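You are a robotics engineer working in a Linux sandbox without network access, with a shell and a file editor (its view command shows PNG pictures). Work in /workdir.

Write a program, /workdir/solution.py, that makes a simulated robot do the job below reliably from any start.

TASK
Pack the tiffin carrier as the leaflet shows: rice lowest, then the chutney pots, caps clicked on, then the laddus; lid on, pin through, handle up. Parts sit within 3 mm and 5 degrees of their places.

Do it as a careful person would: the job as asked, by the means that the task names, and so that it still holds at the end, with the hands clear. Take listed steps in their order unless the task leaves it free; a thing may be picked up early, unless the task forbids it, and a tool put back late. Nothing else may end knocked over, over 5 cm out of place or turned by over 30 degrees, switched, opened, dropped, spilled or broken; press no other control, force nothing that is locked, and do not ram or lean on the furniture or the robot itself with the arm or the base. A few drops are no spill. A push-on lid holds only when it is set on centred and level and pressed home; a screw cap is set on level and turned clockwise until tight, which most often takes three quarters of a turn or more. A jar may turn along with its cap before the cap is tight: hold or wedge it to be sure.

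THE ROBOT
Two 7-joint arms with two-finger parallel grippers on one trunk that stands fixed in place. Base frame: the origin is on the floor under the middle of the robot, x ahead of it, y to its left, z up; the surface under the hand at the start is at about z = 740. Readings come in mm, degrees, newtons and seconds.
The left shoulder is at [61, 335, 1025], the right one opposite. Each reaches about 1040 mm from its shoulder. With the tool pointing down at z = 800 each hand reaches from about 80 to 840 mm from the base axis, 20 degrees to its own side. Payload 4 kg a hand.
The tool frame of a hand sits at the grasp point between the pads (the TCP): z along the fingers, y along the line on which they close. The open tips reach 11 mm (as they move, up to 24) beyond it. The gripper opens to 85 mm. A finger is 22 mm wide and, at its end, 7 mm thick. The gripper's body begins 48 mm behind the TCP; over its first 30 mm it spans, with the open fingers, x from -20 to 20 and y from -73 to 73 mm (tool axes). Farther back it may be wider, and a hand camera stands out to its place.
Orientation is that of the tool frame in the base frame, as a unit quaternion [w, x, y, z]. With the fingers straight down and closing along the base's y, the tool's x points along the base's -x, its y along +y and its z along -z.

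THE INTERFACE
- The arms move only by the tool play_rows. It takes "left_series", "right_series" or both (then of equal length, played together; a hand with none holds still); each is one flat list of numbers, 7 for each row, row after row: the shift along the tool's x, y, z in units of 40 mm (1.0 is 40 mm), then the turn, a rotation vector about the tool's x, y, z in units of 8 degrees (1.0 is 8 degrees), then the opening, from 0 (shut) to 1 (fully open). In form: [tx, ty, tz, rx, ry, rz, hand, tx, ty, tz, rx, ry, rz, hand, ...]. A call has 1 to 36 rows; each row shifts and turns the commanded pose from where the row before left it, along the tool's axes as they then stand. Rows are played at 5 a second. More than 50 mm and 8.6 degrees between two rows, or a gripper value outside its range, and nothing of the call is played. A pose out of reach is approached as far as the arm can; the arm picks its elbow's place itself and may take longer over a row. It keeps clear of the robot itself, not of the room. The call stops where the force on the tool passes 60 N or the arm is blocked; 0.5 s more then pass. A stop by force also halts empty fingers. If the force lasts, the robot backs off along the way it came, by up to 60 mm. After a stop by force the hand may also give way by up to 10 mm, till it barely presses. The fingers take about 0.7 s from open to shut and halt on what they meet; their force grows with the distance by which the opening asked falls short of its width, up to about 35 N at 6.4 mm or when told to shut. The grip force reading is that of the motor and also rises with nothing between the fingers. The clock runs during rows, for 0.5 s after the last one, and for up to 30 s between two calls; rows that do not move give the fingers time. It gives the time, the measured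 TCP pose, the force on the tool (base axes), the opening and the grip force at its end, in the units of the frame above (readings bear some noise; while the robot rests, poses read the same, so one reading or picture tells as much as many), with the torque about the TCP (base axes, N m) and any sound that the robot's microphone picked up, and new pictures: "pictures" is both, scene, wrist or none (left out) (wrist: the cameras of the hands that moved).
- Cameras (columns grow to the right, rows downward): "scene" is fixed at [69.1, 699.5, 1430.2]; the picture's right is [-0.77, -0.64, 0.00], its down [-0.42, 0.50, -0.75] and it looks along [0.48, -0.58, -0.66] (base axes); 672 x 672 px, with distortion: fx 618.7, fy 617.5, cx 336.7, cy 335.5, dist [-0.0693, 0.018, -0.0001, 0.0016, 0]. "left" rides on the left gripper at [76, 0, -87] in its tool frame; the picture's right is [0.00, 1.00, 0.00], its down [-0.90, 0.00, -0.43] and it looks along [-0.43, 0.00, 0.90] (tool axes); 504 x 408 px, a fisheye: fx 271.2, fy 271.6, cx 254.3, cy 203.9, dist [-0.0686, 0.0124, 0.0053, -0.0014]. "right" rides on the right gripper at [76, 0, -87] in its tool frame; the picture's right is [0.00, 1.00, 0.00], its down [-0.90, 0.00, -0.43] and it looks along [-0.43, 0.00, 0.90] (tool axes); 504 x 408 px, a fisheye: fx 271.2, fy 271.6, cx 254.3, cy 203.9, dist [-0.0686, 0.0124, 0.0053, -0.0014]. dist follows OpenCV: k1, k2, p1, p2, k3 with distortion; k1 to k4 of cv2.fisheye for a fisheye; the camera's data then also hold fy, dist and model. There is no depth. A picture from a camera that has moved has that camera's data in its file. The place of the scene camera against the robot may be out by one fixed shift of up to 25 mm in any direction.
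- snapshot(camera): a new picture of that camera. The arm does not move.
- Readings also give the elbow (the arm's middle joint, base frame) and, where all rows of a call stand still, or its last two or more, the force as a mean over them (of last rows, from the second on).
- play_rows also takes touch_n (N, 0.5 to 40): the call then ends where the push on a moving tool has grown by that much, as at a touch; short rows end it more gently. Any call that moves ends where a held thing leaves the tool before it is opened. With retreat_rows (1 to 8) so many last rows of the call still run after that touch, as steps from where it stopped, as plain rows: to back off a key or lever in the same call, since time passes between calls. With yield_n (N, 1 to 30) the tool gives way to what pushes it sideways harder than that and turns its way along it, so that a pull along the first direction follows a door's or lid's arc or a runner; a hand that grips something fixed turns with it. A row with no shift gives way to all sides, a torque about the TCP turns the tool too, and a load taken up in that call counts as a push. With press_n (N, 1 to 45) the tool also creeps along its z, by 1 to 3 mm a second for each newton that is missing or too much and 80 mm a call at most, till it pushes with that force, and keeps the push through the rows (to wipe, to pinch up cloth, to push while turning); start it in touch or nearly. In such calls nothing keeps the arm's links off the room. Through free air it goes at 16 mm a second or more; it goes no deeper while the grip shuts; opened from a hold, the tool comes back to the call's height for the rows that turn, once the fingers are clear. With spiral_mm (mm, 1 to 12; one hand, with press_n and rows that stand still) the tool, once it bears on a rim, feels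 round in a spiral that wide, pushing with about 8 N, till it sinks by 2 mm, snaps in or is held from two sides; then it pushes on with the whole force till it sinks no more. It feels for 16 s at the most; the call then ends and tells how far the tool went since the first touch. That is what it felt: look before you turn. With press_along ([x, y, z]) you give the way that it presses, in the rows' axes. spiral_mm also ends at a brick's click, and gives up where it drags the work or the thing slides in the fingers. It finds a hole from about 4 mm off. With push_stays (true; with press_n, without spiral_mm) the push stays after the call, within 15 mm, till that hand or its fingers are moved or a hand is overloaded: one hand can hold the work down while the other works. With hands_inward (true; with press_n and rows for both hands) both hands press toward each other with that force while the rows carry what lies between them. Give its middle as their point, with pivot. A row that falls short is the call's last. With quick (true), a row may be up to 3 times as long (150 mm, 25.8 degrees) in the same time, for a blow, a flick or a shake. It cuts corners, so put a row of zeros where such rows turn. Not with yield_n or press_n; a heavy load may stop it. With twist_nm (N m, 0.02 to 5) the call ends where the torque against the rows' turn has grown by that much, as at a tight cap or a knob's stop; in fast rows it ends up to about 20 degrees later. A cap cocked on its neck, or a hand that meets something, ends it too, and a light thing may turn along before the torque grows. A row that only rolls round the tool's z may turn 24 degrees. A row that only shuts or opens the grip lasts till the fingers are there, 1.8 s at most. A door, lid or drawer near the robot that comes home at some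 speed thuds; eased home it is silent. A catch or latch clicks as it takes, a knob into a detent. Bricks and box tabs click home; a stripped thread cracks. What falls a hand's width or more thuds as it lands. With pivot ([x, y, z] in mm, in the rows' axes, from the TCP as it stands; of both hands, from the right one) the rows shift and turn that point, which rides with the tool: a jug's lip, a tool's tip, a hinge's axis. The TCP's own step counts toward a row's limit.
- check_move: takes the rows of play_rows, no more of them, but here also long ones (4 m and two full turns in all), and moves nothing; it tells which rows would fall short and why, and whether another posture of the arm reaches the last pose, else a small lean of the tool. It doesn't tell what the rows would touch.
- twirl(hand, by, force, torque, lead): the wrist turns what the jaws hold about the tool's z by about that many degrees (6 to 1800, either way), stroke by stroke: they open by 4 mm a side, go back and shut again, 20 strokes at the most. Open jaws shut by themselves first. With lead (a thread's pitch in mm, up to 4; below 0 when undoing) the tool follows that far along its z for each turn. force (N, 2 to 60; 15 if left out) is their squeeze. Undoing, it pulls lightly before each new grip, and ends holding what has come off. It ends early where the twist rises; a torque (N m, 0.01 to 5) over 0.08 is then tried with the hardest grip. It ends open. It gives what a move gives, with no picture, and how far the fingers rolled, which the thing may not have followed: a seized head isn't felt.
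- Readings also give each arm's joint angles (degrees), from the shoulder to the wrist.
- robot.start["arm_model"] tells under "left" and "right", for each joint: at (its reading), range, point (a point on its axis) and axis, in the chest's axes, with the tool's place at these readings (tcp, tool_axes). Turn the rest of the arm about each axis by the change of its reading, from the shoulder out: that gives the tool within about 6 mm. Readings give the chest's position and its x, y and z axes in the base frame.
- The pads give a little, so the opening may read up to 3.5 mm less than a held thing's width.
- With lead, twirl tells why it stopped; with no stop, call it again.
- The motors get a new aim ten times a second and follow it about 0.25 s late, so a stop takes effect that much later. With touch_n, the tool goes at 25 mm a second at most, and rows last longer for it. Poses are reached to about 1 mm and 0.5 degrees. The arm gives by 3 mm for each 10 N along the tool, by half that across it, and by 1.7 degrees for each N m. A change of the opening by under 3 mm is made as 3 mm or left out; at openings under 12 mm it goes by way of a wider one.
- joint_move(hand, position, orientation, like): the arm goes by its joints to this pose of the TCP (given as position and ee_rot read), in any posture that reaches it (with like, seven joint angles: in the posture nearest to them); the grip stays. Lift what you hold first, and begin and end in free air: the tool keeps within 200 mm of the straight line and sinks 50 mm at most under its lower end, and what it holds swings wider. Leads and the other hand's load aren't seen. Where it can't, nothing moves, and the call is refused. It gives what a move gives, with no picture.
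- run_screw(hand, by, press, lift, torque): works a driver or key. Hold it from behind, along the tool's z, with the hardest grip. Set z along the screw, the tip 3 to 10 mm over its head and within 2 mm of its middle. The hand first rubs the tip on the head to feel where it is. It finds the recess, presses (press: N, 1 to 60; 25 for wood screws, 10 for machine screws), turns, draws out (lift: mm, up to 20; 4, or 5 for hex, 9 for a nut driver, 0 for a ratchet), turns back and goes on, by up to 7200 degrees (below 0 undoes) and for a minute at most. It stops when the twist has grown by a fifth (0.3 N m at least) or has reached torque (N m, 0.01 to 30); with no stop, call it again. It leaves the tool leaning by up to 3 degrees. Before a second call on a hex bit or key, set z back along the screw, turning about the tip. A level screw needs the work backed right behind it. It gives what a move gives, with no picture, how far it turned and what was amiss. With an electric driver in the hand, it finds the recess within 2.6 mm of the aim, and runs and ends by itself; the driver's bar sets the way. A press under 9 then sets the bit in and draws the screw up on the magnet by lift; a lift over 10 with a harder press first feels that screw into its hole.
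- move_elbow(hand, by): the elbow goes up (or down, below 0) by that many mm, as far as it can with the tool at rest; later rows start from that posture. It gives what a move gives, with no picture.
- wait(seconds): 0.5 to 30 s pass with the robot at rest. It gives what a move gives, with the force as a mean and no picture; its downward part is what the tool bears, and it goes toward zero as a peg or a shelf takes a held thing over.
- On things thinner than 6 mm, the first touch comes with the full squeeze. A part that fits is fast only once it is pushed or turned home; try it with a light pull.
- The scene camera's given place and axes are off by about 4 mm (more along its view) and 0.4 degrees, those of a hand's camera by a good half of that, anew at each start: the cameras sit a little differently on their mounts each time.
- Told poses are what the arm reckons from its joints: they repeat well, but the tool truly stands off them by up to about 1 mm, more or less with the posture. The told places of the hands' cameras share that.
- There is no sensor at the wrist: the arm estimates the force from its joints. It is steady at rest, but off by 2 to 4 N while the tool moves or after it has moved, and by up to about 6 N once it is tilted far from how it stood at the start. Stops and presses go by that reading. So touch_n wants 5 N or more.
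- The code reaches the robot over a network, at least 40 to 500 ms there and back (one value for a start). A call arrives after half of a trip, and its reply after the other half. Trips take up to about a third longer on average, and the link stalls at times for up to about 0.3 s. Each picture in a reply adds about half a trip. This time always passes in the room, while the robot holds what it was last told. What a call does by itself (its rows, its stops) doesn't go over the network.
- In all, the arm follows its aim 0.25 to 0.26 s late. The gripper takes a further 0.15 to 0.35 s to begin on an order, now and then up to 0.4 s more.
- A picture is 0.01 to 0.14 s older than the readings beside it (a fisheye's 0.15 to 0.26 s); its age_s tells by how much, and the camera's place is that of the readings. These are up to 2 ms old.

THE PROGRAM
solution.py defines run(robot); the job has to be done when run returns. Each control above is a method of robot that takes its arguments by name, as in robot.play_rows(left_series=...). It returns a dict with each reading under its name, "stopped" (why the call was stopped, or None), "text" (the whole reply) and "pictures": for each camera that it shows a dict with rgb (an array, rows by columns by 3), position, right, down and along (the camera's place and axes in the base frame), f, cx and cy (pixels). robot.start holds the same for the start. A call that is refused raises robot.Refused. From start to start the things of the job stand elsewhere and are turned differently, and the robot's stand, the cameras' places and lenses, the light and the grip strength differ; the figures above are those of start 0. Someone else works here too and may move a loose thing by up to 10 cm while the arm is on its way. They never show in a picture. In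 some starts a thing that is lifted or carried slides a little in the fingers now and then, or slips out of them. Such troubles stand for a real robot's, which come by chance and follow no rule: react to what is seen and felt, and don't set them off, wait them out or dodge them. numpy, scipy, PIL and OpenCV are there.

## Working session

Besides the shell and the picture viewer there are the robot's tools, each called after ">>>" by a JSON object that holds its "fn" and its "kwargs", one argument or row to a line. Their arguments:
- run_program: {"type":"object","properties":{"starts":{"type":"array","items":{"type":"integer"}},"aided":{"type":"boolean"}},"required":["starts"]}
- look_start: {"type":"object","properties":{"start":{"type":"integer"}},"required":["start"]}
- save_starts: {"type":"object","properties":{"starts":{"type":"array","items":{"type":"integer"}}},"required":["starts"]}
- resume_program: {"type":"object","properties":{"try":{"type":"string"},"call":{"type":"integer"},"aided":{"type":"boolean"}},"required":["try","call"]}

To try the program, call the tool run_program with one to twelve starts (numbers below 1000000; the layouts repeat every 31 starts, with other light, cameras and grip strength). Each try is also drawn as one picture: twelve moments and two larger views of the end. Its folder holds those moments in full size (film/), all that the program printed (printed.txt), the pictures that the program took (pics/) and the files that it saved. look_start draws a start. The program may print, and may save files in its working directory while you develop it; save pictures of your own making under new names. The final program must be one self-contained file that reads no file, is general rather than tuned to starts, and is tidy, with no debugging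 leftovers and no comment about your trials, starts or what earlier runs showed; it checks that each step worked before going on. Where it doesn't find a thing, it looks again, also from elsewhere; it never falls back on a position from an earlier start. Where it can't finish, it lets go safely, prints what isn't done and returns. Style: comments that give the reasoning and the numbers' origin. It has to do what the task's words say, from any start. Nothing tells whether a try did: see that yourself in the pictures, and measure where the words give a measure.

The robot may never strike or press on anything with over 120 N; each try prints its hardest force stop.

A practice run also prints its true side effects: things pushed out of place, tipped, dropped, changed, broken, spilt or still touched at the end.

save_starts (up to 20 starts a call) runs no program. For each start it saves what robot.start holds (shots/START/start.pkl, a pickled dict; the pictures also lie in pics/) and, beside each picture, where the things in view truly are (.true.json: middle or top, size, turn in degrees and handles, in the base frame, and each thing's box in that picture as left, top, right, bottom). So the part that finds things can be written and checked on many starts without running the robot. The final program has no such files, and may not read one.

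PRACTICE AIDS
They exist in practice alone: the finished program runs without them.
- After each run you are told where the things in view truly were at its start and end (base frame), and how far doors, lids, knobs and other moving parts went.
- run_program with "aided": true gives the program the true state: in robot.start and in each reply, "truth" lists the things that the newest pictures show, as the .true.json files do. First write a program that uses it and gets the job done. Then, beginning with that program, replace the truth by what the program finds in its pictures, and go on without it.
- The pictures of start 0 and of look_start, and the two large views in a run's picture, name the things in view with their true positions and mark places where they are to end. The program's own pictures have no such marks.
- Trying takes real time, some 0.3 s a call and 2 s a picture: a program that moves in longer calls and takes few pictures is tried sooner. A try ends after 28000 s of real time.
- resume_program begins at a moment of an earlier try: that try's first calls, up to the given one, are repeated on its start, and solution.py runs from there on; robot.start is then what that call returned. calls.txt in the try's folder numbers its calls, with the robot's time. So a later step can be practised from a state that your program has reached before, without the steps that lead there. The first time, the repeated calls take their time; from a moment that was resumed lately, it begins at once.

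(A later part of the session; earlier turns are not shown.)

```bash
cd /workdir/dev; sed -n 1,420p s6.py
```

```text
# ---------------------------------------------------------------- carrying

# Where the pin's tip may truly be, as mm (down, aside); a hole leaves it 2 mm of play. Bearing on the upright's top
# turns it up by 1.5 mm, and its weight turns it down.
PIN_SEARCH = ((-1.5, 0), (-1.5, 2.5), (-1.5, -2.5), (1.5, 0), (-4.5, 0), (4.5, 0), (1.5, 2.5), (1.5, -2.5), (7.5, 0))
SLIDES = np.arange(-20, 20.1, 0.5)  # things slide straight up or down in the fingers


class Carry:
    """One thing's way in one hand, from its stand to its place."""

    def __init__(self, scene, stand, goal=None, level=None):
        self.scene, self.source = scene, stand
        self.arm, self.thing, self.hold = stand[:3]
        self.goal = goal                   # the tool's pose at which the thing is to be left
        self.level = level                 # the TCP's height, where the load has a low way there
        self.in_hand = None                # the thing's pose in tool axes, while it is held
        self.taken = self.first = None     # that pose as the fingers closed, and a picture of it
        self.slid = 0.0                    # how far it has slid since
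        self.heard = self.arm.rig.clicks   # a cap may click as early as it is set down
        self.number = None                 # of the step that packs it
        self.aim = self.seen = None        # in frame axes: where it is to stand, and where it was last seen
        self.grasp = None                  # in frame axes: the tool's pose that holds it there, counted from its foot
        self.left_at = None                # the tool's pose as it let go there, until that has gone into `grasp`

    @property
    def top(self):
        """The TCP's height for crossing the table."""
        return self.level if self.level and self.in_hand else self.scene.top(self.thing)

    def way_up(self, tool, slant=False):
        return self.arm.ascent(tool, slant, self.top)

    def rise(self, slant=False):
        self.arm.play(self.way_up(self.arm.pose, slant)[1:], still=2)

    def lower(self, way):
        """Goes down a way up, feeling for anything that has come into it."""
        for stop in way[::-1]:
            if self.arm.feel(stop, 5):
                self.scene.touches.append(self.arm.pose)
                raise Trouble(f"something is in the way of the {self.thing.name}")

    def sight(self, by):
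        view, thing = self.arm.look(), self.thing
        if thing.in_view(view) and not thing.refit([view], by):
            raise Trouble(f"the {thing.name} is no longer where it was")
        return view

    def reach(self, action):
        """Brings the fingers down round the thing, acts and rises again.

        Someone may move it at any time, so it is looked at from the top, halfway and between the fingers.
        """
        arm, thing, slant = self.arm, self.thing, self.source.slant
        thing.pose = self.source.pose

        def way():
            return self.way_up(thing.pose @ self.hold.tool, slant)

        arm.travel(way()[-1], opening=self.hold.opening)
        self.scene.check_around(thing, self.sight(10))
        try:
            self.lower(way()[4:-1:3])
            self.sight(4)
            # Among other things, or rolled so that one of them meets the table, the fingers close where they stop.
            if isinstance(thing, Fallen) or abs(way()[0].R[2, 1]) > 0.05:
                self.lower(way()[2:3])
                arm.feel(way()[0], 3)
            else:
                self.lower([way()[0], way()[2]] if slant else way()[:1])
            if not thing.still_there(arm.look()):
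                raise Trouble(f"the {thing.name} is no longer where it was")
            action(self)
        finally:
            if self.in_hand is None:
                arm.pivot = np.zeros(3)
                if arm.opening != self.hold.opening:
                    arm.grip(self.hold.opening)
            up = self.way_up(arm.pose, slant)
            if self.in_hand and self.goal:
                up = self.scene.kept_low(self.source, up, self.goal)
                self.level = up[-1].p[2]
            arm.play(up[1:], still=2)

    def squeeze(self, lightly=False):
        arm, hold = self.arm, self.hold
        if self.thing.shape == "laddu":
            # 2.5 mm short of its width gives about 6 N. With less than that, the fingers chatter.
            arm.grip(37.6)
            if arm.width < 39.9:
                asked = arm.width - 2.5
                arm.grip(44)  # the opening only follows changes of over 3 mm
                arm.grip(asked)
        else:
            # 2 mm short of a thing's width gives some 10 N, 4 mm 20 N and 7 mm the full 35 N.
            arm.grip(hold.width - (2 if lightly else 4 if self.thing.shape == "pot" else 7.5))
        if not self.grips() or arm.width > hold.width + 4:
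            raise Trouble(f"the fingers missed the {self.thing.name}")

    def grips(self):
        """Whether something keeps the fingers from the opening asked.

        Free ones read up to 0.5 mm over it and, unless they are nearly shut, no force.
        """
        arm = self.arm
        return arm.width > arm.opening + 1.3 or arm.opening > 20 and arm.read("finger_force") > 1.5

    def close(self):
        seen, planned = self.arm.pose.inverse() @ self.thing.pose, self.hold.tool.inverse()
        self.squeeze()
        self.first = self.arm.look()
        # The jaws centre a thing along their closing line, and a tier's wall across it too; the rest is as it was seen.
        self.in_hand = self.taken = planned.moved((seen.p - planned.p) * (self.thing.shape != "tier", 0, 1))
        self.arm.pivot = self.in_hand.out(PIN_TIP / 2 * X * (self.thing.shape == "pin"))

    def draw_out(self):
        """Takes the pin and frees it from the frame. If that fails it is let go, as lifting it would tip the carrier."""
        self.close()
        try:
            self.arm.move(self.arm.pose.moved(self.thing.way_out(self.scene.frame)), step=5, still=2)
        except Trouble:
            self.release()
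            raise

    def release(self):
        self.arm.grip(self.hold.release)
        self.in_hand, self.arm.pivot = None, np.zeros(3)

    def let_go(self):
        """Releases the thing at its place in the frame."""
        self.left_at = self.arm.pose
        self.release()

    def slide_marks(self, view):
        """How well a view shows the load at each of the SLIDES."""
        thing, moves = self.thing, np.array(shifts(1, *np.outer(SLIDES, Z)))
        found = [evidence(thing.outline, border, view.tool @ self.taken, [view], moves)
                 for border in (None, thing.kind.border)]
        return gaussian_filter1d(sum(total / max(count, 1) for total, count in found), 2)

    def track(self, view):
        """Follows a slide once the load shows clearly at another height, and hardly at the present one.

        Only the change since the first picture counts, which leaves the camera's errors out.
        """
        first, now = self.slide_marks(self.first) * (np.abs(SLIDES) <= 4), self.slide_marks(view)
        slides = SLIDES - SLIDES[first.argmax()]
        if 0.6 * first.max() < now.max() and now[np.abs(slides - self.slid) <= 1].max() < 0.6 * now.max():
            self.slid = slides[now.argmax()]
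            self.in_hand = self.taken.moved(self.slid * Z @ view.tool.R)

    def look(self):
        """A picture past the load, whose pose in the fingers is checked first."""
        view, thing = self.arm.look(), self.thing
        if not self.grips():
            raise Slip(f"the {thing.name} has left the hand")
        if thing.is_round:
            self.track(view)
        thing.pose = view.tool @ self.in_hand
        return view.without(thing.hull()) if thing.is_round else view

    def head_end(self, view, glare=np.inf):
        """The last row of the picture that shows the held pin's red head, or anything brighter than the glare."""
        column, row = np.int32(view.project(view.tool.out(self.taken.p)))
        tones = view.tones[:row + 35, column - 12:column + 13]
        head = (tones @ (1, 0.5, 0) > 0.62) | (tones[..., 2] > glare)  # 0.62 lies between red and wood
        return np.flatnonzero(head.mean(1) > 0.25).max(initial=0)

    def check_hold(self, view):
        """The fittings leave no room for a load that has slid far; it has to be taken anew."""
        if self.thing.shape == "pin":  # 9 rows are 4 mm of slide or 16 degrees of droop; a highlight bleaches the red
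            slid = self.head_end(view, 0.5) < self.head_end(self.first) - 8
        else:
            slid = abs(self.slid) > 7
        if slid:
            raise Trouble(f"the {self.thing.name} has slid in the fingers")

    def set_down(self, goal, early):
        """Lowers the load until it bears. Returns whether that is no more than `early` mm above the goal."""
        arm = self.arm
        if self.thing.shape == "laddu":  # its light hold would slide before a touch is felt
            arm.feel(goal.moved(0.5 * Z), 3)
        elif not arm.feel(goal.moved(-20 * Z), 2):
            raise Trouble(f"the {self.thing.name} finds nothing to stand on")
        return arm.pose.p[2] - goal.p[2] < early

    def shift_to(self, goal):
        """Moves a load that stands in the frame by a few mm, just off its floor."""
        goal = goal.lifted_to(self.arm.pose.p[2])
        self.arm.move(self.arm.pose.moved(2 * Z), goal.moved(2 * Z), step=2, still=2)
        self.set_down(goal, 3)

    def turn_upright(self):
        """Between the strokes the fingers stay on either side of the thing, so that it can't roll off."""
        arm, thing = self.arm, self.thing
        arm.pivot = (tip_reach(self.hold.width) - PAD) * Z
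        rolls = thing.shape == "cap" and thing.tilt == 180
        for start, end in strokes(self.source):
            arm.move(arm.pose.moved(3 * Z), start.moved(3 * Z), start, step=6, still=2)
            self.squeeze(lightly=rolls)
            arm.move(start.moved(18 * Z), end.moved(18 * Z), end.moved(8 * Z), step=6, still=2)
            self.set_down(end, 0)
            if rolls:
                # On its rim a cap would topple back. It is rolled 40 degrees further, turning between the pads.
                return arm.move(arm.pose.moved(polar(-18, thing.yaw, -4)), step=3, still=2)
            arm.grip(self.hold.opening)

    def leave(self, stand):
        """Puts the load down on the table."""
        arm = self.arm

        def way():
            return self.way_up(stand.pose @ self.in_hand.inverse(), stand.slant)

        arm.travel(way()[-1], top=self.top)
        self.look()
        try:
            self.lower(way()[3:-1:3])
            self.look()
            if not self.set_down(way()[0], 22):
                raise Trouble(f"something is in the way of the {self.thing.name}")
            self.release()
            self.thing.pose = stand.pose
        finally:
            self.rise(stand.slant)

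    def sight_frame(self, R):
        """Looks at the frame from above. Past any load but the pin, too little shows for more than a fine correction."""
        arm, frame = self.arm, self.scene.frame
        arm.travel(arm.viewpoint(frame.pose.p, frame.pose.R @ R, self.top), top=self.top)
        view = self.look()
        if self.thing.is_round:
            found = frame.fit([view], shifts(4, X, Y)) or frame.shows_rim(view)
        else:
            found = frame.refit([view], 14)
        if not found:
            raise Trouble("the frame is no longer where it was")
        self.check_hold(view)
        return view

    def pack(self, fitting, pot=None):
        """Lowers the load to its place in the frame, a cap onto its pot."""
        arm, frame = self.arm, self.scene.frame
        place = Pose(at_height(pot.seen if pot else self.aim, self.aim[2]), fitting.place.R)

        def goal():
            return frame.pose @ place.moved(miss) @ self.in_hand.inverse()

        # A load that lands on a rim, 5 mm (a cap 7 mm) too high, is tried again a little to each side. Not so the
        # lid, which could catch on an upright and swing in the fingers: it is let go there, and nudged in later.
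        early = {"cap": 5, "lid": 9}.get(self.thing.shape, 3.2)
        for miss in (0 * X, *polar(1.5, heading(place.p) + np.array([180, 60, 300]))):
            view = self.sight_frame(place.R @ self.in_hand.R.T)
            seen = pot and frame.holds(pot.thing, place.p - CAP_SEAT * Z, view)
            if seen is not None:
                place = Pose(at_height(seen, place.p[2]), place.R)
            arm.move(goal().moved(fitting.entry), step=30, still=2)
            try:
                self.lower([goal().moved(25 * Z)])
                self.check_hold(self.look())
                self.lower([goal().moved(10 * Z)])
                if self.set_down(goal(), early):
                    if pot:
                        self.click(frame.pose @ Pose(self.aim, place.R) @ self.in_hand.inverse())
                    return self.let_go()
            finally:
                self.rise()
        raise Trouble(f"the {self.thing.name} does not come to rest at its height")

    def inspect(self, frame, view):
        """Finds the packed thing in a view from above. Returns whether it is there."""
        seen = frame.holds(self.thing, self.aim if self.seen is None else at_height(self.seen, self.aim[2]), view)
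        if seen is not None:
            self.seen = seen
            if self.left_at:
                self.grasp, self.left_at = (frame.pose.inverse() @ self.left_at).moved(-seen), None
        return seen is not None

    def nudge(self, frame):
        """Takes the packed thing again as it was left, and moves it to its aim."""
        arm = self.arm
        start = (frame.pose @ self.grasp.moved(self.seen)).lifted_to(TABLE + self.aim[2] + self.hold.tool.p[2])
        arm.travel(arm.drawn_in(start.lifted_to(CRUISE)), opening=self.hold.release)
        arm.move(start.moved(max(TABLE + FRAME_TOP + 40 - start.p[2], 20) * Z))
        try:
            self.lower([start])
            self.squeeze()
            off = arm.pose.R @ (start.into(arm.pose.p) * (1, 0, 1))  # along the closing line, the jaws take that out
            self.shift_to(start.moved(flat(off + frame.pose.R @ (self.aim - self.seen))))
        finally:
            self.let_go()
            self.rise()

    @property
    def clicked(self):
        return self.arm.rig.clicks > self.heard

    def press(self):
        """Pushes straight down, harder and harder, until the cap clicks or the fingers slide down over it."""
        arm, level = self.arm, self.arm.pose.p[2]
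        # The arm gives twice as much along the tool as across it: this way of creeping pushes straight down.
        along, resting = unit((-Z @ arm.pose.R) * (0.5, 0.5, 1)), arm.read("force")[2]
        for force in (12, 20, 26, 32, 38, 45):
            if not self.clicked and arm.pose.p[2] > level - 5:
                arm.play([], still=8, press_n=force, press_along=[float(v) for v in along])
        for _ in range(4):  # the arm's springing, 0.3 mm for each newton, is taken back the way it came
            push = arm.read("force")[2] - resting
            if push > 3:
                arm.move(arm.pose.moved(-(0.3 * push + 0.8) * arm.pose.R @ along), step=4, still=2)

    def press_with_tips(self, held):
        """Lets the cap go, presses its middle with the lowest edge of the shut fingers, and takes it again."""
        arm, across = self.arm, held.R[:, 0]
        tips = tips_at(held.out(self.in_hand.out(self.thing.kind.height * Z)) + PAD * np.sign(across[2]) * across, held.R, 0)
        arm.grip(self.hold.release)
        arm.move(held.moved(25 * Z), step=10)
        arm.grip(0)
        arm.move(tips.moved(8 * Z), step=5, still=2)
        if arm.feel(tips.moved(-12 * Z), 2):
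            self.press()
        arm.move(tips.moved(8 * Z), held.moved(25 * Z), step=5)
        arm.grip(self.hold.release)
        self.lower([held])
        self.squeeze()

    def click(self, goal):
        """Presses the cap until it clicks. That drags the pot aside by some 3 mm, so it is then put at the goal."""
        level = self.arm.pose.p[2]
        with suppress(Trouble):  # once it has clicked, the cap must be let go whatever happens
            self.press()
            if not self.clicked:  # a weak grip bears only 20 N, which is less than some caps take
                self.press_with_tips(self.arm.pose.lifted_to(level))
            if self.clicked:
                self.shift_to(goal)
        if not self.clicked:
            raise Trouble("the cap does not click")

    def thread(self, fitting):
        """Pushes the pin through both uprights."""
        arm, frame, place = self.arm, self.scene.frame, fitting.place

        def goal(tip, z=HOLE_Z):
            return frame.pose @ Pose((tip + PIN_TIP, 0, z), place.R) @ self.in_hand.inverse()

        def strain():
            view = self.look()
            self.check_hold(view)
            return np.array([arm.read("force") @ frame.pose.R[:, 0], frame.tipping(view)])

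        def goes_to(tip, free):
            """A pin that misses a hole tips the carrier by 2 degrees, with 3 to 5 N. One sign alone may be noise."""
            now = arm.pose.out(self.in_hand.out(PIN_TIP * X))
            arm.move(arm.pose.moved(frame.pose.out((tip, 0, HOLE_Z)) - now), step=3, still=3)
            return (strain() - free) @ (1, 1.5) < 4.5

        def passes(hole):
            arm.move(goal(hole + 7), step=6, still=3)
            free = strain()
            return goes_to(hole - 12, free) and goes_to(hole - 22, free)

        for down, aside in PIN_SEARCH:
            self.in_hand = self.taken
            self.sight_frame(place.R @ self.in_hand.R.T)
            # A pin that has drooped in the fingers is turned back by bearing its end on the upright's top.
            arm.travel(*self.way_up(goal(UPRIGHT_X - 30, FRAME_TOP + 1))[::-1], top=self.top)
            arm.move(*(goal(UPRIGHT_X + tip, FRAME_TOP + 10) for tip in (-30, 14)), goal(UPRIGHT_X + 14), step=10)
            self.in_hand = self.taken @ Pose(0 * X, turn((0, down, aside), np.degrees(1 / PIN_TIP)))
            try:
                if passes(UPRIGHT_X) and passes(-UPRIGHT_X):
                    arm.move(goal(place.p[0] - PIN_TIP), step=4, still=2)
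                    self.let_go()
                    return arm.move(arm.pose.moved(-50 * arm.pose.R[:, 2]), step=15)
            finally:
                if self.in_hand is not None:
                    arm.move(goal(UPRIGHT_X + 14), step=8)
        raise Trouble("the pin does not find its holes")


# --------------------------------------------------------------------- job

# Bearing, distance, roll and lean of the views over the table; the rolled ones help to calibrate.
SURVEY = ((22, 380, 0, -20), (22, 600, 0, -20), (-18, 600, 0, -20), (-18, 380, 0, -20), (0, 500, 100, 0), (0, 500, -100, 0))


class Job:
    def __init__(self, robot):
        self.rig = Rig(robot)
        self.arms = list(self.rig.arms)
        self.scene = self.carry = self.active = None
        self.packed = {}           # the carry of each step that is done, by the step's number
        self.offset = np.zeros(3)  # how far the top tier stands off the frame's middle
        self.surveys, self.setbacks, self.finished = 0, 0, False

    @property
    def todo(self):
        return [number for number in range(len(STEPS)) if number not in self.packed]

    def missing(self):
        return Counter(STEPS[number].name for number in self.todo) - Counter(thing.name for thing in self.scene.loose)

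    def missing_small(self):
        return [name for name in self.missing() if name.split()[-1] in Fallen.SHAPES]

    def book(self, carry, done=True):
        """Counts a step as done, or as no longer done."""
        if done:
            self.packed[carry.number] = carry
        else:
            del self.packed[carry.number]
        self.scene.frame.stack(sum(c.thing.is_big for c in self.packed.values()), self.scene.frame.raised)

    def uppermost(self):
        """The carries of the packed things that a hand can get at."""
        layer = {}
        for number, carry in sorted(self.packed.items()):
            # A tier or the lid hides all that came before, and the hand can't get at it under what comes after.
            layer = {slot: c for slot, c in layer.items() if not (c.thing.is_big or carry.thing.is_big)}
```

```bash
cd /workdir/dev; sed -n 420,821p s6.py
```

```text
            layer = {slot: c for slot, c in layer.items() if not (c.thing.is_big or carry.thing.is_big)}
            layer[round(heading(STEPS[number].place))] = carry
        return list(layer.values())

    def arm_near(self, p):
        return min(self.arms, key=lambda arm: apart(arm.shoulder, p))

    def use(self, arm):
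        """Only one arm is over the table at a time; with None, neither is."""
        if self.active not in (None, arm):
            self.active.park()
        self.active = arm
        return arm

    def sweep(self, arm, stations, skew):
        views = []
        for bearing, far, roll, lean in stations:
            pose = arm.station((bearing + skew) * arm.side, far + 2 * skew, arm.cruise + 20, roll * arm.side, lean)
            self.use(arm).travel(arm.drawn_in(pose), opening=FULL_OPENING)
            views.append(arm.look())
        return views

    def survey(self):
        """Finds what is left to pack, each time from other places. Returns what has moved since the last time."""
        wanted = Counter(["frame"] + [STEPS[number].name for number in self.todo])
        before, skew = self.scene, (0, 9, -9)[self.surveys % 3]
        self.surveys += 1
        self.use(None)
        views = {arm: self.sweep(arm, SURVEY, skew) for arm in self.arms[::-1]}
        table = TableMap(sum(views.values(), []))
        for arm in self.arms:
            outer = [(62, far, 0, -20) for far in (600, 380)
                     if table.on_table[table.cells(arm.station(62 * arm.side, far, 0).p)]]
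            views[arm] += self.sweep(arm, outer, skew)
        if not before:  # an arm that sees too little of the table to calibrate on has no work there either
            errors = {arm: calibrate(views[arm]) for arm in self.arms}
            views = {arm: views[arm] for arm in self.arms if errors[arm] is not None}
        table = TableMap(sum(views.values(), []))
        known, stack = [], (0, FOLDED)
        if before:
            doubtful = [t for t in before.loose if isinstance(t, Fallen)] + [self.carry and self.carry.thing]
            known = [t for t in (before.frame, *before.loose) if t not in doubtful and t.stays(table.views)]
            stack = before.frame.stacked, before.frame.raised
        things = find_things(table, wanted, known, *stack)
        frame = next((thing for thing in things if thing.name == "frame"), None)
        if frame is None:
            raise Trouble("the frame is not to be seen")
        if frame.is_up and abs(wrap(frame.pose.yaw - before.frame.pose.yaw)) > 90:  # it looks the same both ways round
            frame.pose = standing(frame.pose.p, frame.pose.yaw + 180)
        self.arms = [arm for arm in self.arms if arm in views]
        self.scene = scene = Scene(table, things, self.arms, self.setbacks, before.touches if before else [])
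        if self.missing():
            scene.mark_odd_spots()
        table.forget_pictures()
        for arm in () if before else self.arms:
            # Views from close over free table tell the camera's shift from its turn.
            spots = islice(scene.free_poses(Thing("tier", standing(Z)), [arm]), 1)
            error = calibrate(views[arm] + [view for spot in spots for view in self.close_views(arm, spot.p)])
            arm.mount_error = errors[arm] if error is None else error
        self.use(None)
        return [thing for thing in scene.loose if before and thing not in known]

    def look_closely(self, names, p, reach=16):
        """Which of the small things lies near a place on the table, and how; None if none does."""
        arm, spots = self.arm_near(p), self.scene.spots_around(p, reach)
        views = self.close_views(arm, p) or [self.use(arm).travel(arm.viewpoint(p, arm.pose.R)) or arm.look()]
        return next(filter(None, (examine(name, spots, views) for name in names if len(spots))), None)

    def follow(self, thing, reach=16):
        """Puts what a close look shows in the place of a small thing, and returns it. A fallen pot may be any."""
        self.scene.loose.remove(thing)
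        names = sorted((name for name in KINDS if name.endswith(thing.shape)), key=lambda name: name != thing.name)
        found = self.look_closely(names, thing.pose.p, reach)
        self.scene.loose += filter(None, [found])
        return found

    def search_frame(self):
        """A missing small thing that lies in the top tier, else a packed one that has been knocked; or None."""
        scene, frame = self.scene, self.scene.frame
        layer = [carry for carry in self.uppermost() if carry.thing.shape in Fallen.SHAPES]
        if frame.stacked not in (1, 2, 3) or not (layer or self.missing_small()):
            return None
        arm = self.arm_near(frame.pose.p)
        views = [self.overview(arm)]
        for p in frame.pose.out(polar(55, (90, 210, 330))):
            arm.travel(arm.viewpoint(p, views[0].tool.R))
            views.append(arm.look())
        scene.inside = [carry.thing for carry in layer if any(carry.inspect(frame, view) for view in views)]

        def find(name):
            rest = views
            for thing in scene.inside:
                if thing.shape in (name.split()[-1], "cap"):  # what could be taken for it
                    rest = [view.without(thing.hull()) for view in rest]
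            return examine(name, frame.spots_inside(), rest)

        stray = next(filter(None, map(find, self.missing_small())), None)
        for carry in layer:
            if not stray and carry.thing not in scene.inside and carry.thing.shape != "cap":
                self.book(carry, False)
                stray = find(carry.thing.name)
        return stray

    def find_stray(self):
        """Looks for a small thing that the survey has missed, in the frame and at odd spots. The clearest find counts."""
        best = self.search_frame()
        for p in self.scene.odd if self.missing_small() else ():
            if best is None or best.strength < 0.33:
                found = self.look_closely(self.missing_small(), p)
                best = max(filter(None, (best, found)), key=lambda thing: thing.strength, default=None)
        if best:
            self.scene.loose.append(best)
            self.scene.odd = [p for p in self.scene.odd if self.missing() and apart(p, best.pose.p) > 40]

    def stand_up(self, thing):
        """Brings a fallen thing upright onto the table, looking after each move how it has come to lie."""
        scene, name = self.scene, thing.name
        for _ in range(6):
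            if not isinstance(thing, Fallen):
                return
            stand = scene.turning_stand(thing, thing.pose)
            if stand:
                self.take(stand, Carry.turn_upright)
            if stand or self.shift_low(thing) or self.set_aside(thing):
                thing = self.follow(thing, 40)  # a cap falls over by 32 mm
            elif not thing.on_table:
                scene.give += 4
            elif not self.make_room(thing):
                break
        raise Trouble(f"the {name} can't be stood upright")

    def shift_low(self, thing):
        take = thing.on_table and self.scene.any_stand(thing)
        leave = take and self.scene.low_way(take)
        if leave:
            self.take(take, level=take.pose.out(take.hold.tool.p)[2] + LOW).leave(leave)
        return bool(leave)

    def take_stock(self, moved):
        """After a setback: makes sure how things lie, and stands up on the table what has fallen."""
        scene, last = self.scene, self.carry
        for thing in moved:
            if thing.shape in Fallen.SHAPES:
                self.follow(thing)
        for carry in self.packed.values():
            carry.left_at = None  # the frame may have been moved since
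        if scene.frame.raised > FOLDED + 10:  # the pin has to be seen to first
            self.swing_handle(FOLDED)
        if scene.frame.stacked == 4 and self.missing():
            self.free_pin()
        if last and last.number is not None and last.thing.shape not in Fallen.SHAPES and last.thing.name in self.missing():
            self.book(last)  # it may have dropped into its place
        for carry in self.uppermost():
            if carry.thing.shape not in Fallen.SHAPES:
                self.confirm(carry)
        for _ in range(6):
            self.find_stray()
            fallen = [thing for thing in scene.loose if isinstance(thing, Fallen)]
            if not fallen:
                break
            self.stand_up(fallen[0])
        if self.missing() and self.setbacks < 2:  # later on, it may come to light as others are packed
            raise Trouble("not found: " + ", ".join(self.missing()))
        if self.packed:
            self.true_up(self.overview(self.uppermost()[-1].arm))

    def close_views(self, arm, point):
        """Views of a point of the table from 200 mm off, from as many as three sides."""
        views, obstacles = [], self.scene.obstacles()
        for lean, yaw in product((0, 20, -40, -20), range(0, 360, 20)):
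            R = pointing_down(yaw, lean)
            way = arm.ascent(Pose(at_height(point, TABLE) - 110 * R[:, 2], R))
            if len(views) < 3 and all(apart(way[0].out(arm.mount), view.camera.p) > 110 for view in views) \
                    and arm.ease(way[0]) > 1 and all(clearance(arm.balls(p, FULL_OPENING), obstacles) > 15 for p in way):
                self.use(arm).travel(*way[::-1], opening=FULL_OPENING)
                views.append(arm.look())
        return views

    def overview(self, arm, attempt=0):
        """A picture from above the frame, with an upright on either side and the fingers out of the way."""
        frame = self.scene.frame
        poses = [arm.viewpoint(frame.pose.p, pointing_down(frame.pose.yaw + yaw, lean))
                 for lean in (-20, -10, 0, 10) for yaw in (270, 90, 240, 300, 60, 120)]
        misses = [apart(pose.out(arm.mount), frame.pose.p) + 999 * (arm.ease(pose) < -1) for pose in poses]
        self.use(arm).travel(poses[np.argsort(np.maximum(misses, 30), kind="stable")[attempt]], opening=FULL_OPENING)
        view = arm.look()
        if not self.todo or frame.raised > FOLDED:
            frame.find_handle(view)
        if not frame.refit([view], 6):
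            raise Trouble("the frame is no longer where it was")
        return view

    def take(self, stand, action=Carry.close, goal=None, level=None):
        self.use(stand.arm)
        self.carry = Carry(self.scene, stand, goal, level)
        self.carry.reach(action)
        return self.carry

    def set_aside(self, thing, kept=(), then=None):
        way = self.scene.way_aside(thing, kept, then)
        if way:
            take, leave = way
            self.take(take, goal=leave.pose @ leave.hold.tool).leave(leave)
        return bool(way)

    def make_room(self, thing):
        """Sets the nearest neighbour aside that stands within a hand's width of the thing."""
        around = np.array([(*thing.pose.p, thing.kind.radius + 90)])
        gaps = {t: clearance(around, [t.posts()]) for t in self.scene.loose if t is not thing}
        return any(self.set_aside(t, kept=[around]) for t in sorted(gaps, key=gaps.get) if gaps[t] < 0)

    def side_views(self, pose):
        """Views of what lies along a pose's x axis. The pin's height shows only in views from both sides."""
        arm = self.use(self.arm_near(pose.p))
        R = pointing_down(heading(arm.shoulder - pose.p), -20)
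        return [arm.travel(arm.viewpoint(pose.out((80, side, 0)), R)) or arm.look() for side in (-110, 110, 0)]

    def lay_pin_flat(self, pin):
        pin.locate(self.side_views(pin.pose))
        if not (self.set_aside(pin, then=PIN_STEP) or self.set_aside(pin)):
            raise Trouble("the pin can't be reached")

    def free_pin(self):
        """Lays the pin on the table if it hangs part of the way out of the frame, or lies on the lid."""
        scene, frame = self.scene, self.scene.frame
        pin = Pin("pin", standing(frame.pose.out(UPRIGHT_X * X)))
        found = pin.locate_aloft(self.side_views(frame.pose))
        if found and np.linalg.norm(frame.pose.into(pin.pose.p) - STEPS[PIN_STEP].place) > 8:  # less can be nudged
            way = scene.way_down(pin)
            if not way:
                raise Trouble("the pin can't be reached")
            self.take(way[0], Carry.draw_out).leave(way[1])
            scene.loose.append(pin)

    def prepare(self):
        """Lays the pin flat, and puts the empty frame where the hands can work in it."""
        scene = self.scene
        if not self.packed and (not scene.suits(scene.frame.pose, 1.5) or scene.shuts_in(scene.frame.pose, scene.loose)):
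            scene.goal = scene.frame_goal()
        for pin in [t for t in scene.loose if t.shape == "pin" and not t.is_flat]:
            self.lay_pin_flat(pin)
        while scene.goal:
            for thing in scene.in_the_way(scene.goal.p):
                if not self.set_aside(thing):
                    raise Trouble(f"the {thing.name} is in the way")
            take, leave = scene.frame_way(scene.goal)
            self.take(take).leave(leave)
            self.overview(take.arm)
            if abs(wrap(leave.pose.yaw - scene.goal.yaw)) < 1:
                scene.goal = None

    def plan(self, number):
        """A stand and a fitting for a step. A thing out of reach or hemmed in is first put elsewhere."""
        scene, name = self.scene, STEPS[number].name
        for _ in range(4):
            things = [t for t in scene.loose if t.name == name and not isinstance(t, Fallen)]
            if not things:
                raise Trouble(f"no upright {name} is to be seen")
            things.sort(key=lambda t: apart(t.pose.p, scene.frame.pose.p), reverse=True)
            way = scene.direct_way(number, [(t, t.pose) for t in things])
            if way:
                return way
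            if not (any(self.set_aside(t, then=number) for t in things) or self.make_room(things[0])):
                break
        raise Trouble(f"the {name} can't be brought to its place")

    def step(self, number):
        stand, fitting = self.plan(number)
        scene, thing = self.scene, stand.thing
        if thing.shape == "pin":
            self.overview(stand.arm)
        carry = self.take(stand, goal=scene.frame.pose @ fitting.place @ stand.hold.tool)
        carry.number, carry.grasp = number, Pose(0 * Z, fitting.place.R) @ stand.hold.tool
        # The aim lies halfway between the leaflet's place in the frame and that in the tier below.
        carry.aim = fitting.place.p + self.offset / 2 * (thing.shape != "pin")
        if thing.shape == "pin":
            carry.thread(fitting)
        else:
            carry.pack(fitting, self.packed[number - len(POT_SLOTS)] if thing.shape == "cap" else None)
        scene.loose.remove(thing)
        self.book(carry)
        view = self.confirm(carry)
        scene.fresh, scene.touches, scene.setbacks, self.setbacks = False, [], 0, 0
        self.true_up(view)

    def confirm(self, carry):
        """A view from above that shows a packed thing at its place. For a cap, its click is proof enough."""
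        for attempt in range(3):
            view = self.overview(carry.arm, attempt)
            if carry.inspect(self.scene.frame, view) or attempt == 2 and carry.thing.shape == "cap":
                return view
        self.book(carry, False)
        raise Trouble(f"the {carry.thing.name} is not at its place")

    def follow_stack(self, view):
        """Keeps the aims of the small things up with their tier, which pressing on the caps drags by 1 or 2 mm."""
        top = self.packed[max(number for number, carry in self.packed.items() if carry.thing.is_big)]
        if top.inspect(self.scene.frame, view):
            self.offset = flat(top.seen)
        for carry in self.uppermost():
            if carry.thing.shape in Fallen.SHAPES:
                carry.aim = STEPS[carry.number].place + self.offset / 2

    def true_up(self, view):
        """Nudges the uppermost things to their places; a hand that packs one may also have brushed the next."""
        frame = self.scene.frame

        def excess(carry):
            # A pot shifts again under its cap. Of the 3 mm allowed, over half is left for the picture's error.
            return apart(carry.seen, carry.aim) - {"pot": 2.5, "tier": 1, "lid": 1}.get(carry.thing.shape, 1.2)

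        for nudges_left in range(4, -1, -1):
            self.follow_stack(view)
            worst = max((c for c in self.uppermost() if c.inspect(frame, view)), key=excess, default=None)
            if not (worst and excess(worst) > 0 and nudges_left):
                return
            self.use(worst.arm)
            worst.nudge(frame)
            view = self.overview(worst.arm)

    def swing_handle(self, goal):
        """Swings the handle by its grip, until a picture shows it at an angle."""
        frame = self.scene.frame
        arm, R = next(handle_ways(self.arms, frame.pose), (None, None))
        if arm is None:
            raise Trouble("the handle can't be reached")
        for each in self.arms:
            each.cruise = TABLE + HINGE_Z + HANDLE_REACH + 45
        for _ in range(4):
            self.overview(arm)
            if abs(goal - frame.raised) < 3:
                return
            start = handle_grasp(frame.pose, R, frame.raised)
            arc = np.linspace(frame.raised, goal, round(abs(goal - frame.raised) / 2.5) + 1)
            arm.travel(*arm.ascent(start)[:2:-1], opening=30)
            try:
                if not arm.feel(start, 5):
                    # A light pinch lets the grip roll. Near the top even that lifts the carrier, so the pads only push.
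                    for steep, part in groupby(arc, lambda raised: raised > 50):
                        arm.grip(15 if steep else 11.5)
                        arm.play([handle_grasp(frame.pose, R, raised) for raised in part], still=2)
            except Slip as slip:
                print(slip)
            finally:
                arm.grip(30)
                arm.move(arm.pose.moved(-20 * arm.pose.R[:, 2]), step=10)
        raise Trouble("the handle does not stay where it is put")

    def finish(self):
        """Raises the handle. Nothing holds the pin in its holes, so that is looked at last."""
        self.swing_handle(RAISED)
        pin = self.packed[PIN_STEP]
        self.confirm(pin)
        if apart(pin.seen, pin.aim) > 4:  # 1 mm more than is allowed, as the frame is now found by its lid
            raise Trouble("the pin has shifted")
        self.finished = True

    def put_down(self):
        """Frees the hand, on free table if there is any."""
        carry, scene = self.carry, self.scene
        if carry is None or carry.in_hand is None:
            return
        carry.level, kept = None, [np.array([(*scene.frame.pose.p, 250)])]  # the frame may have been moved by 100 mm
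        for _ in range(4):
            if not carry.grips():
                break
            stand = carry.thing is not scene.frame and scene.free_stand(carry.arm, carry.thing, carry.hold, kept)
            try:
                return carry.leave(stand or carry.source)
            except Trouble as trouble:
                print(trouble)
                kept.append(np.array([(*(stand or carry.source).pose.p, 80)]))
        else:
            carry.arm.feel(carry.arm.pose.lifted_to(TABLE), 5)
        carry.release()

    def run(self):
        for arm in self.arms:
            arm.park()
        while not self.finished and self.setbacks < 10 and self.surveys < 50:
            try:
                self.put_down()
                self.take_stock(self.survey())
                self.prepare()
                while self.todo:
                    self.step(self.todo[0])
                self.finish()
            except Trouble as trouble:
                print(trouble)
                self.setbacks += not isinstance(trouble, Slip)  # slips come by chance, and are no fault of the way
        self.put_down()
        self.use(None)


def run(robot):
    job = Job(robot)
    try:
        job.run()
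    except Trouble as trouble:
        print(trouble)
    if not job.finished:
        print("Not done:", ", ".join([STEPS[number].name for number in job.todo] + ["handle"]))
```

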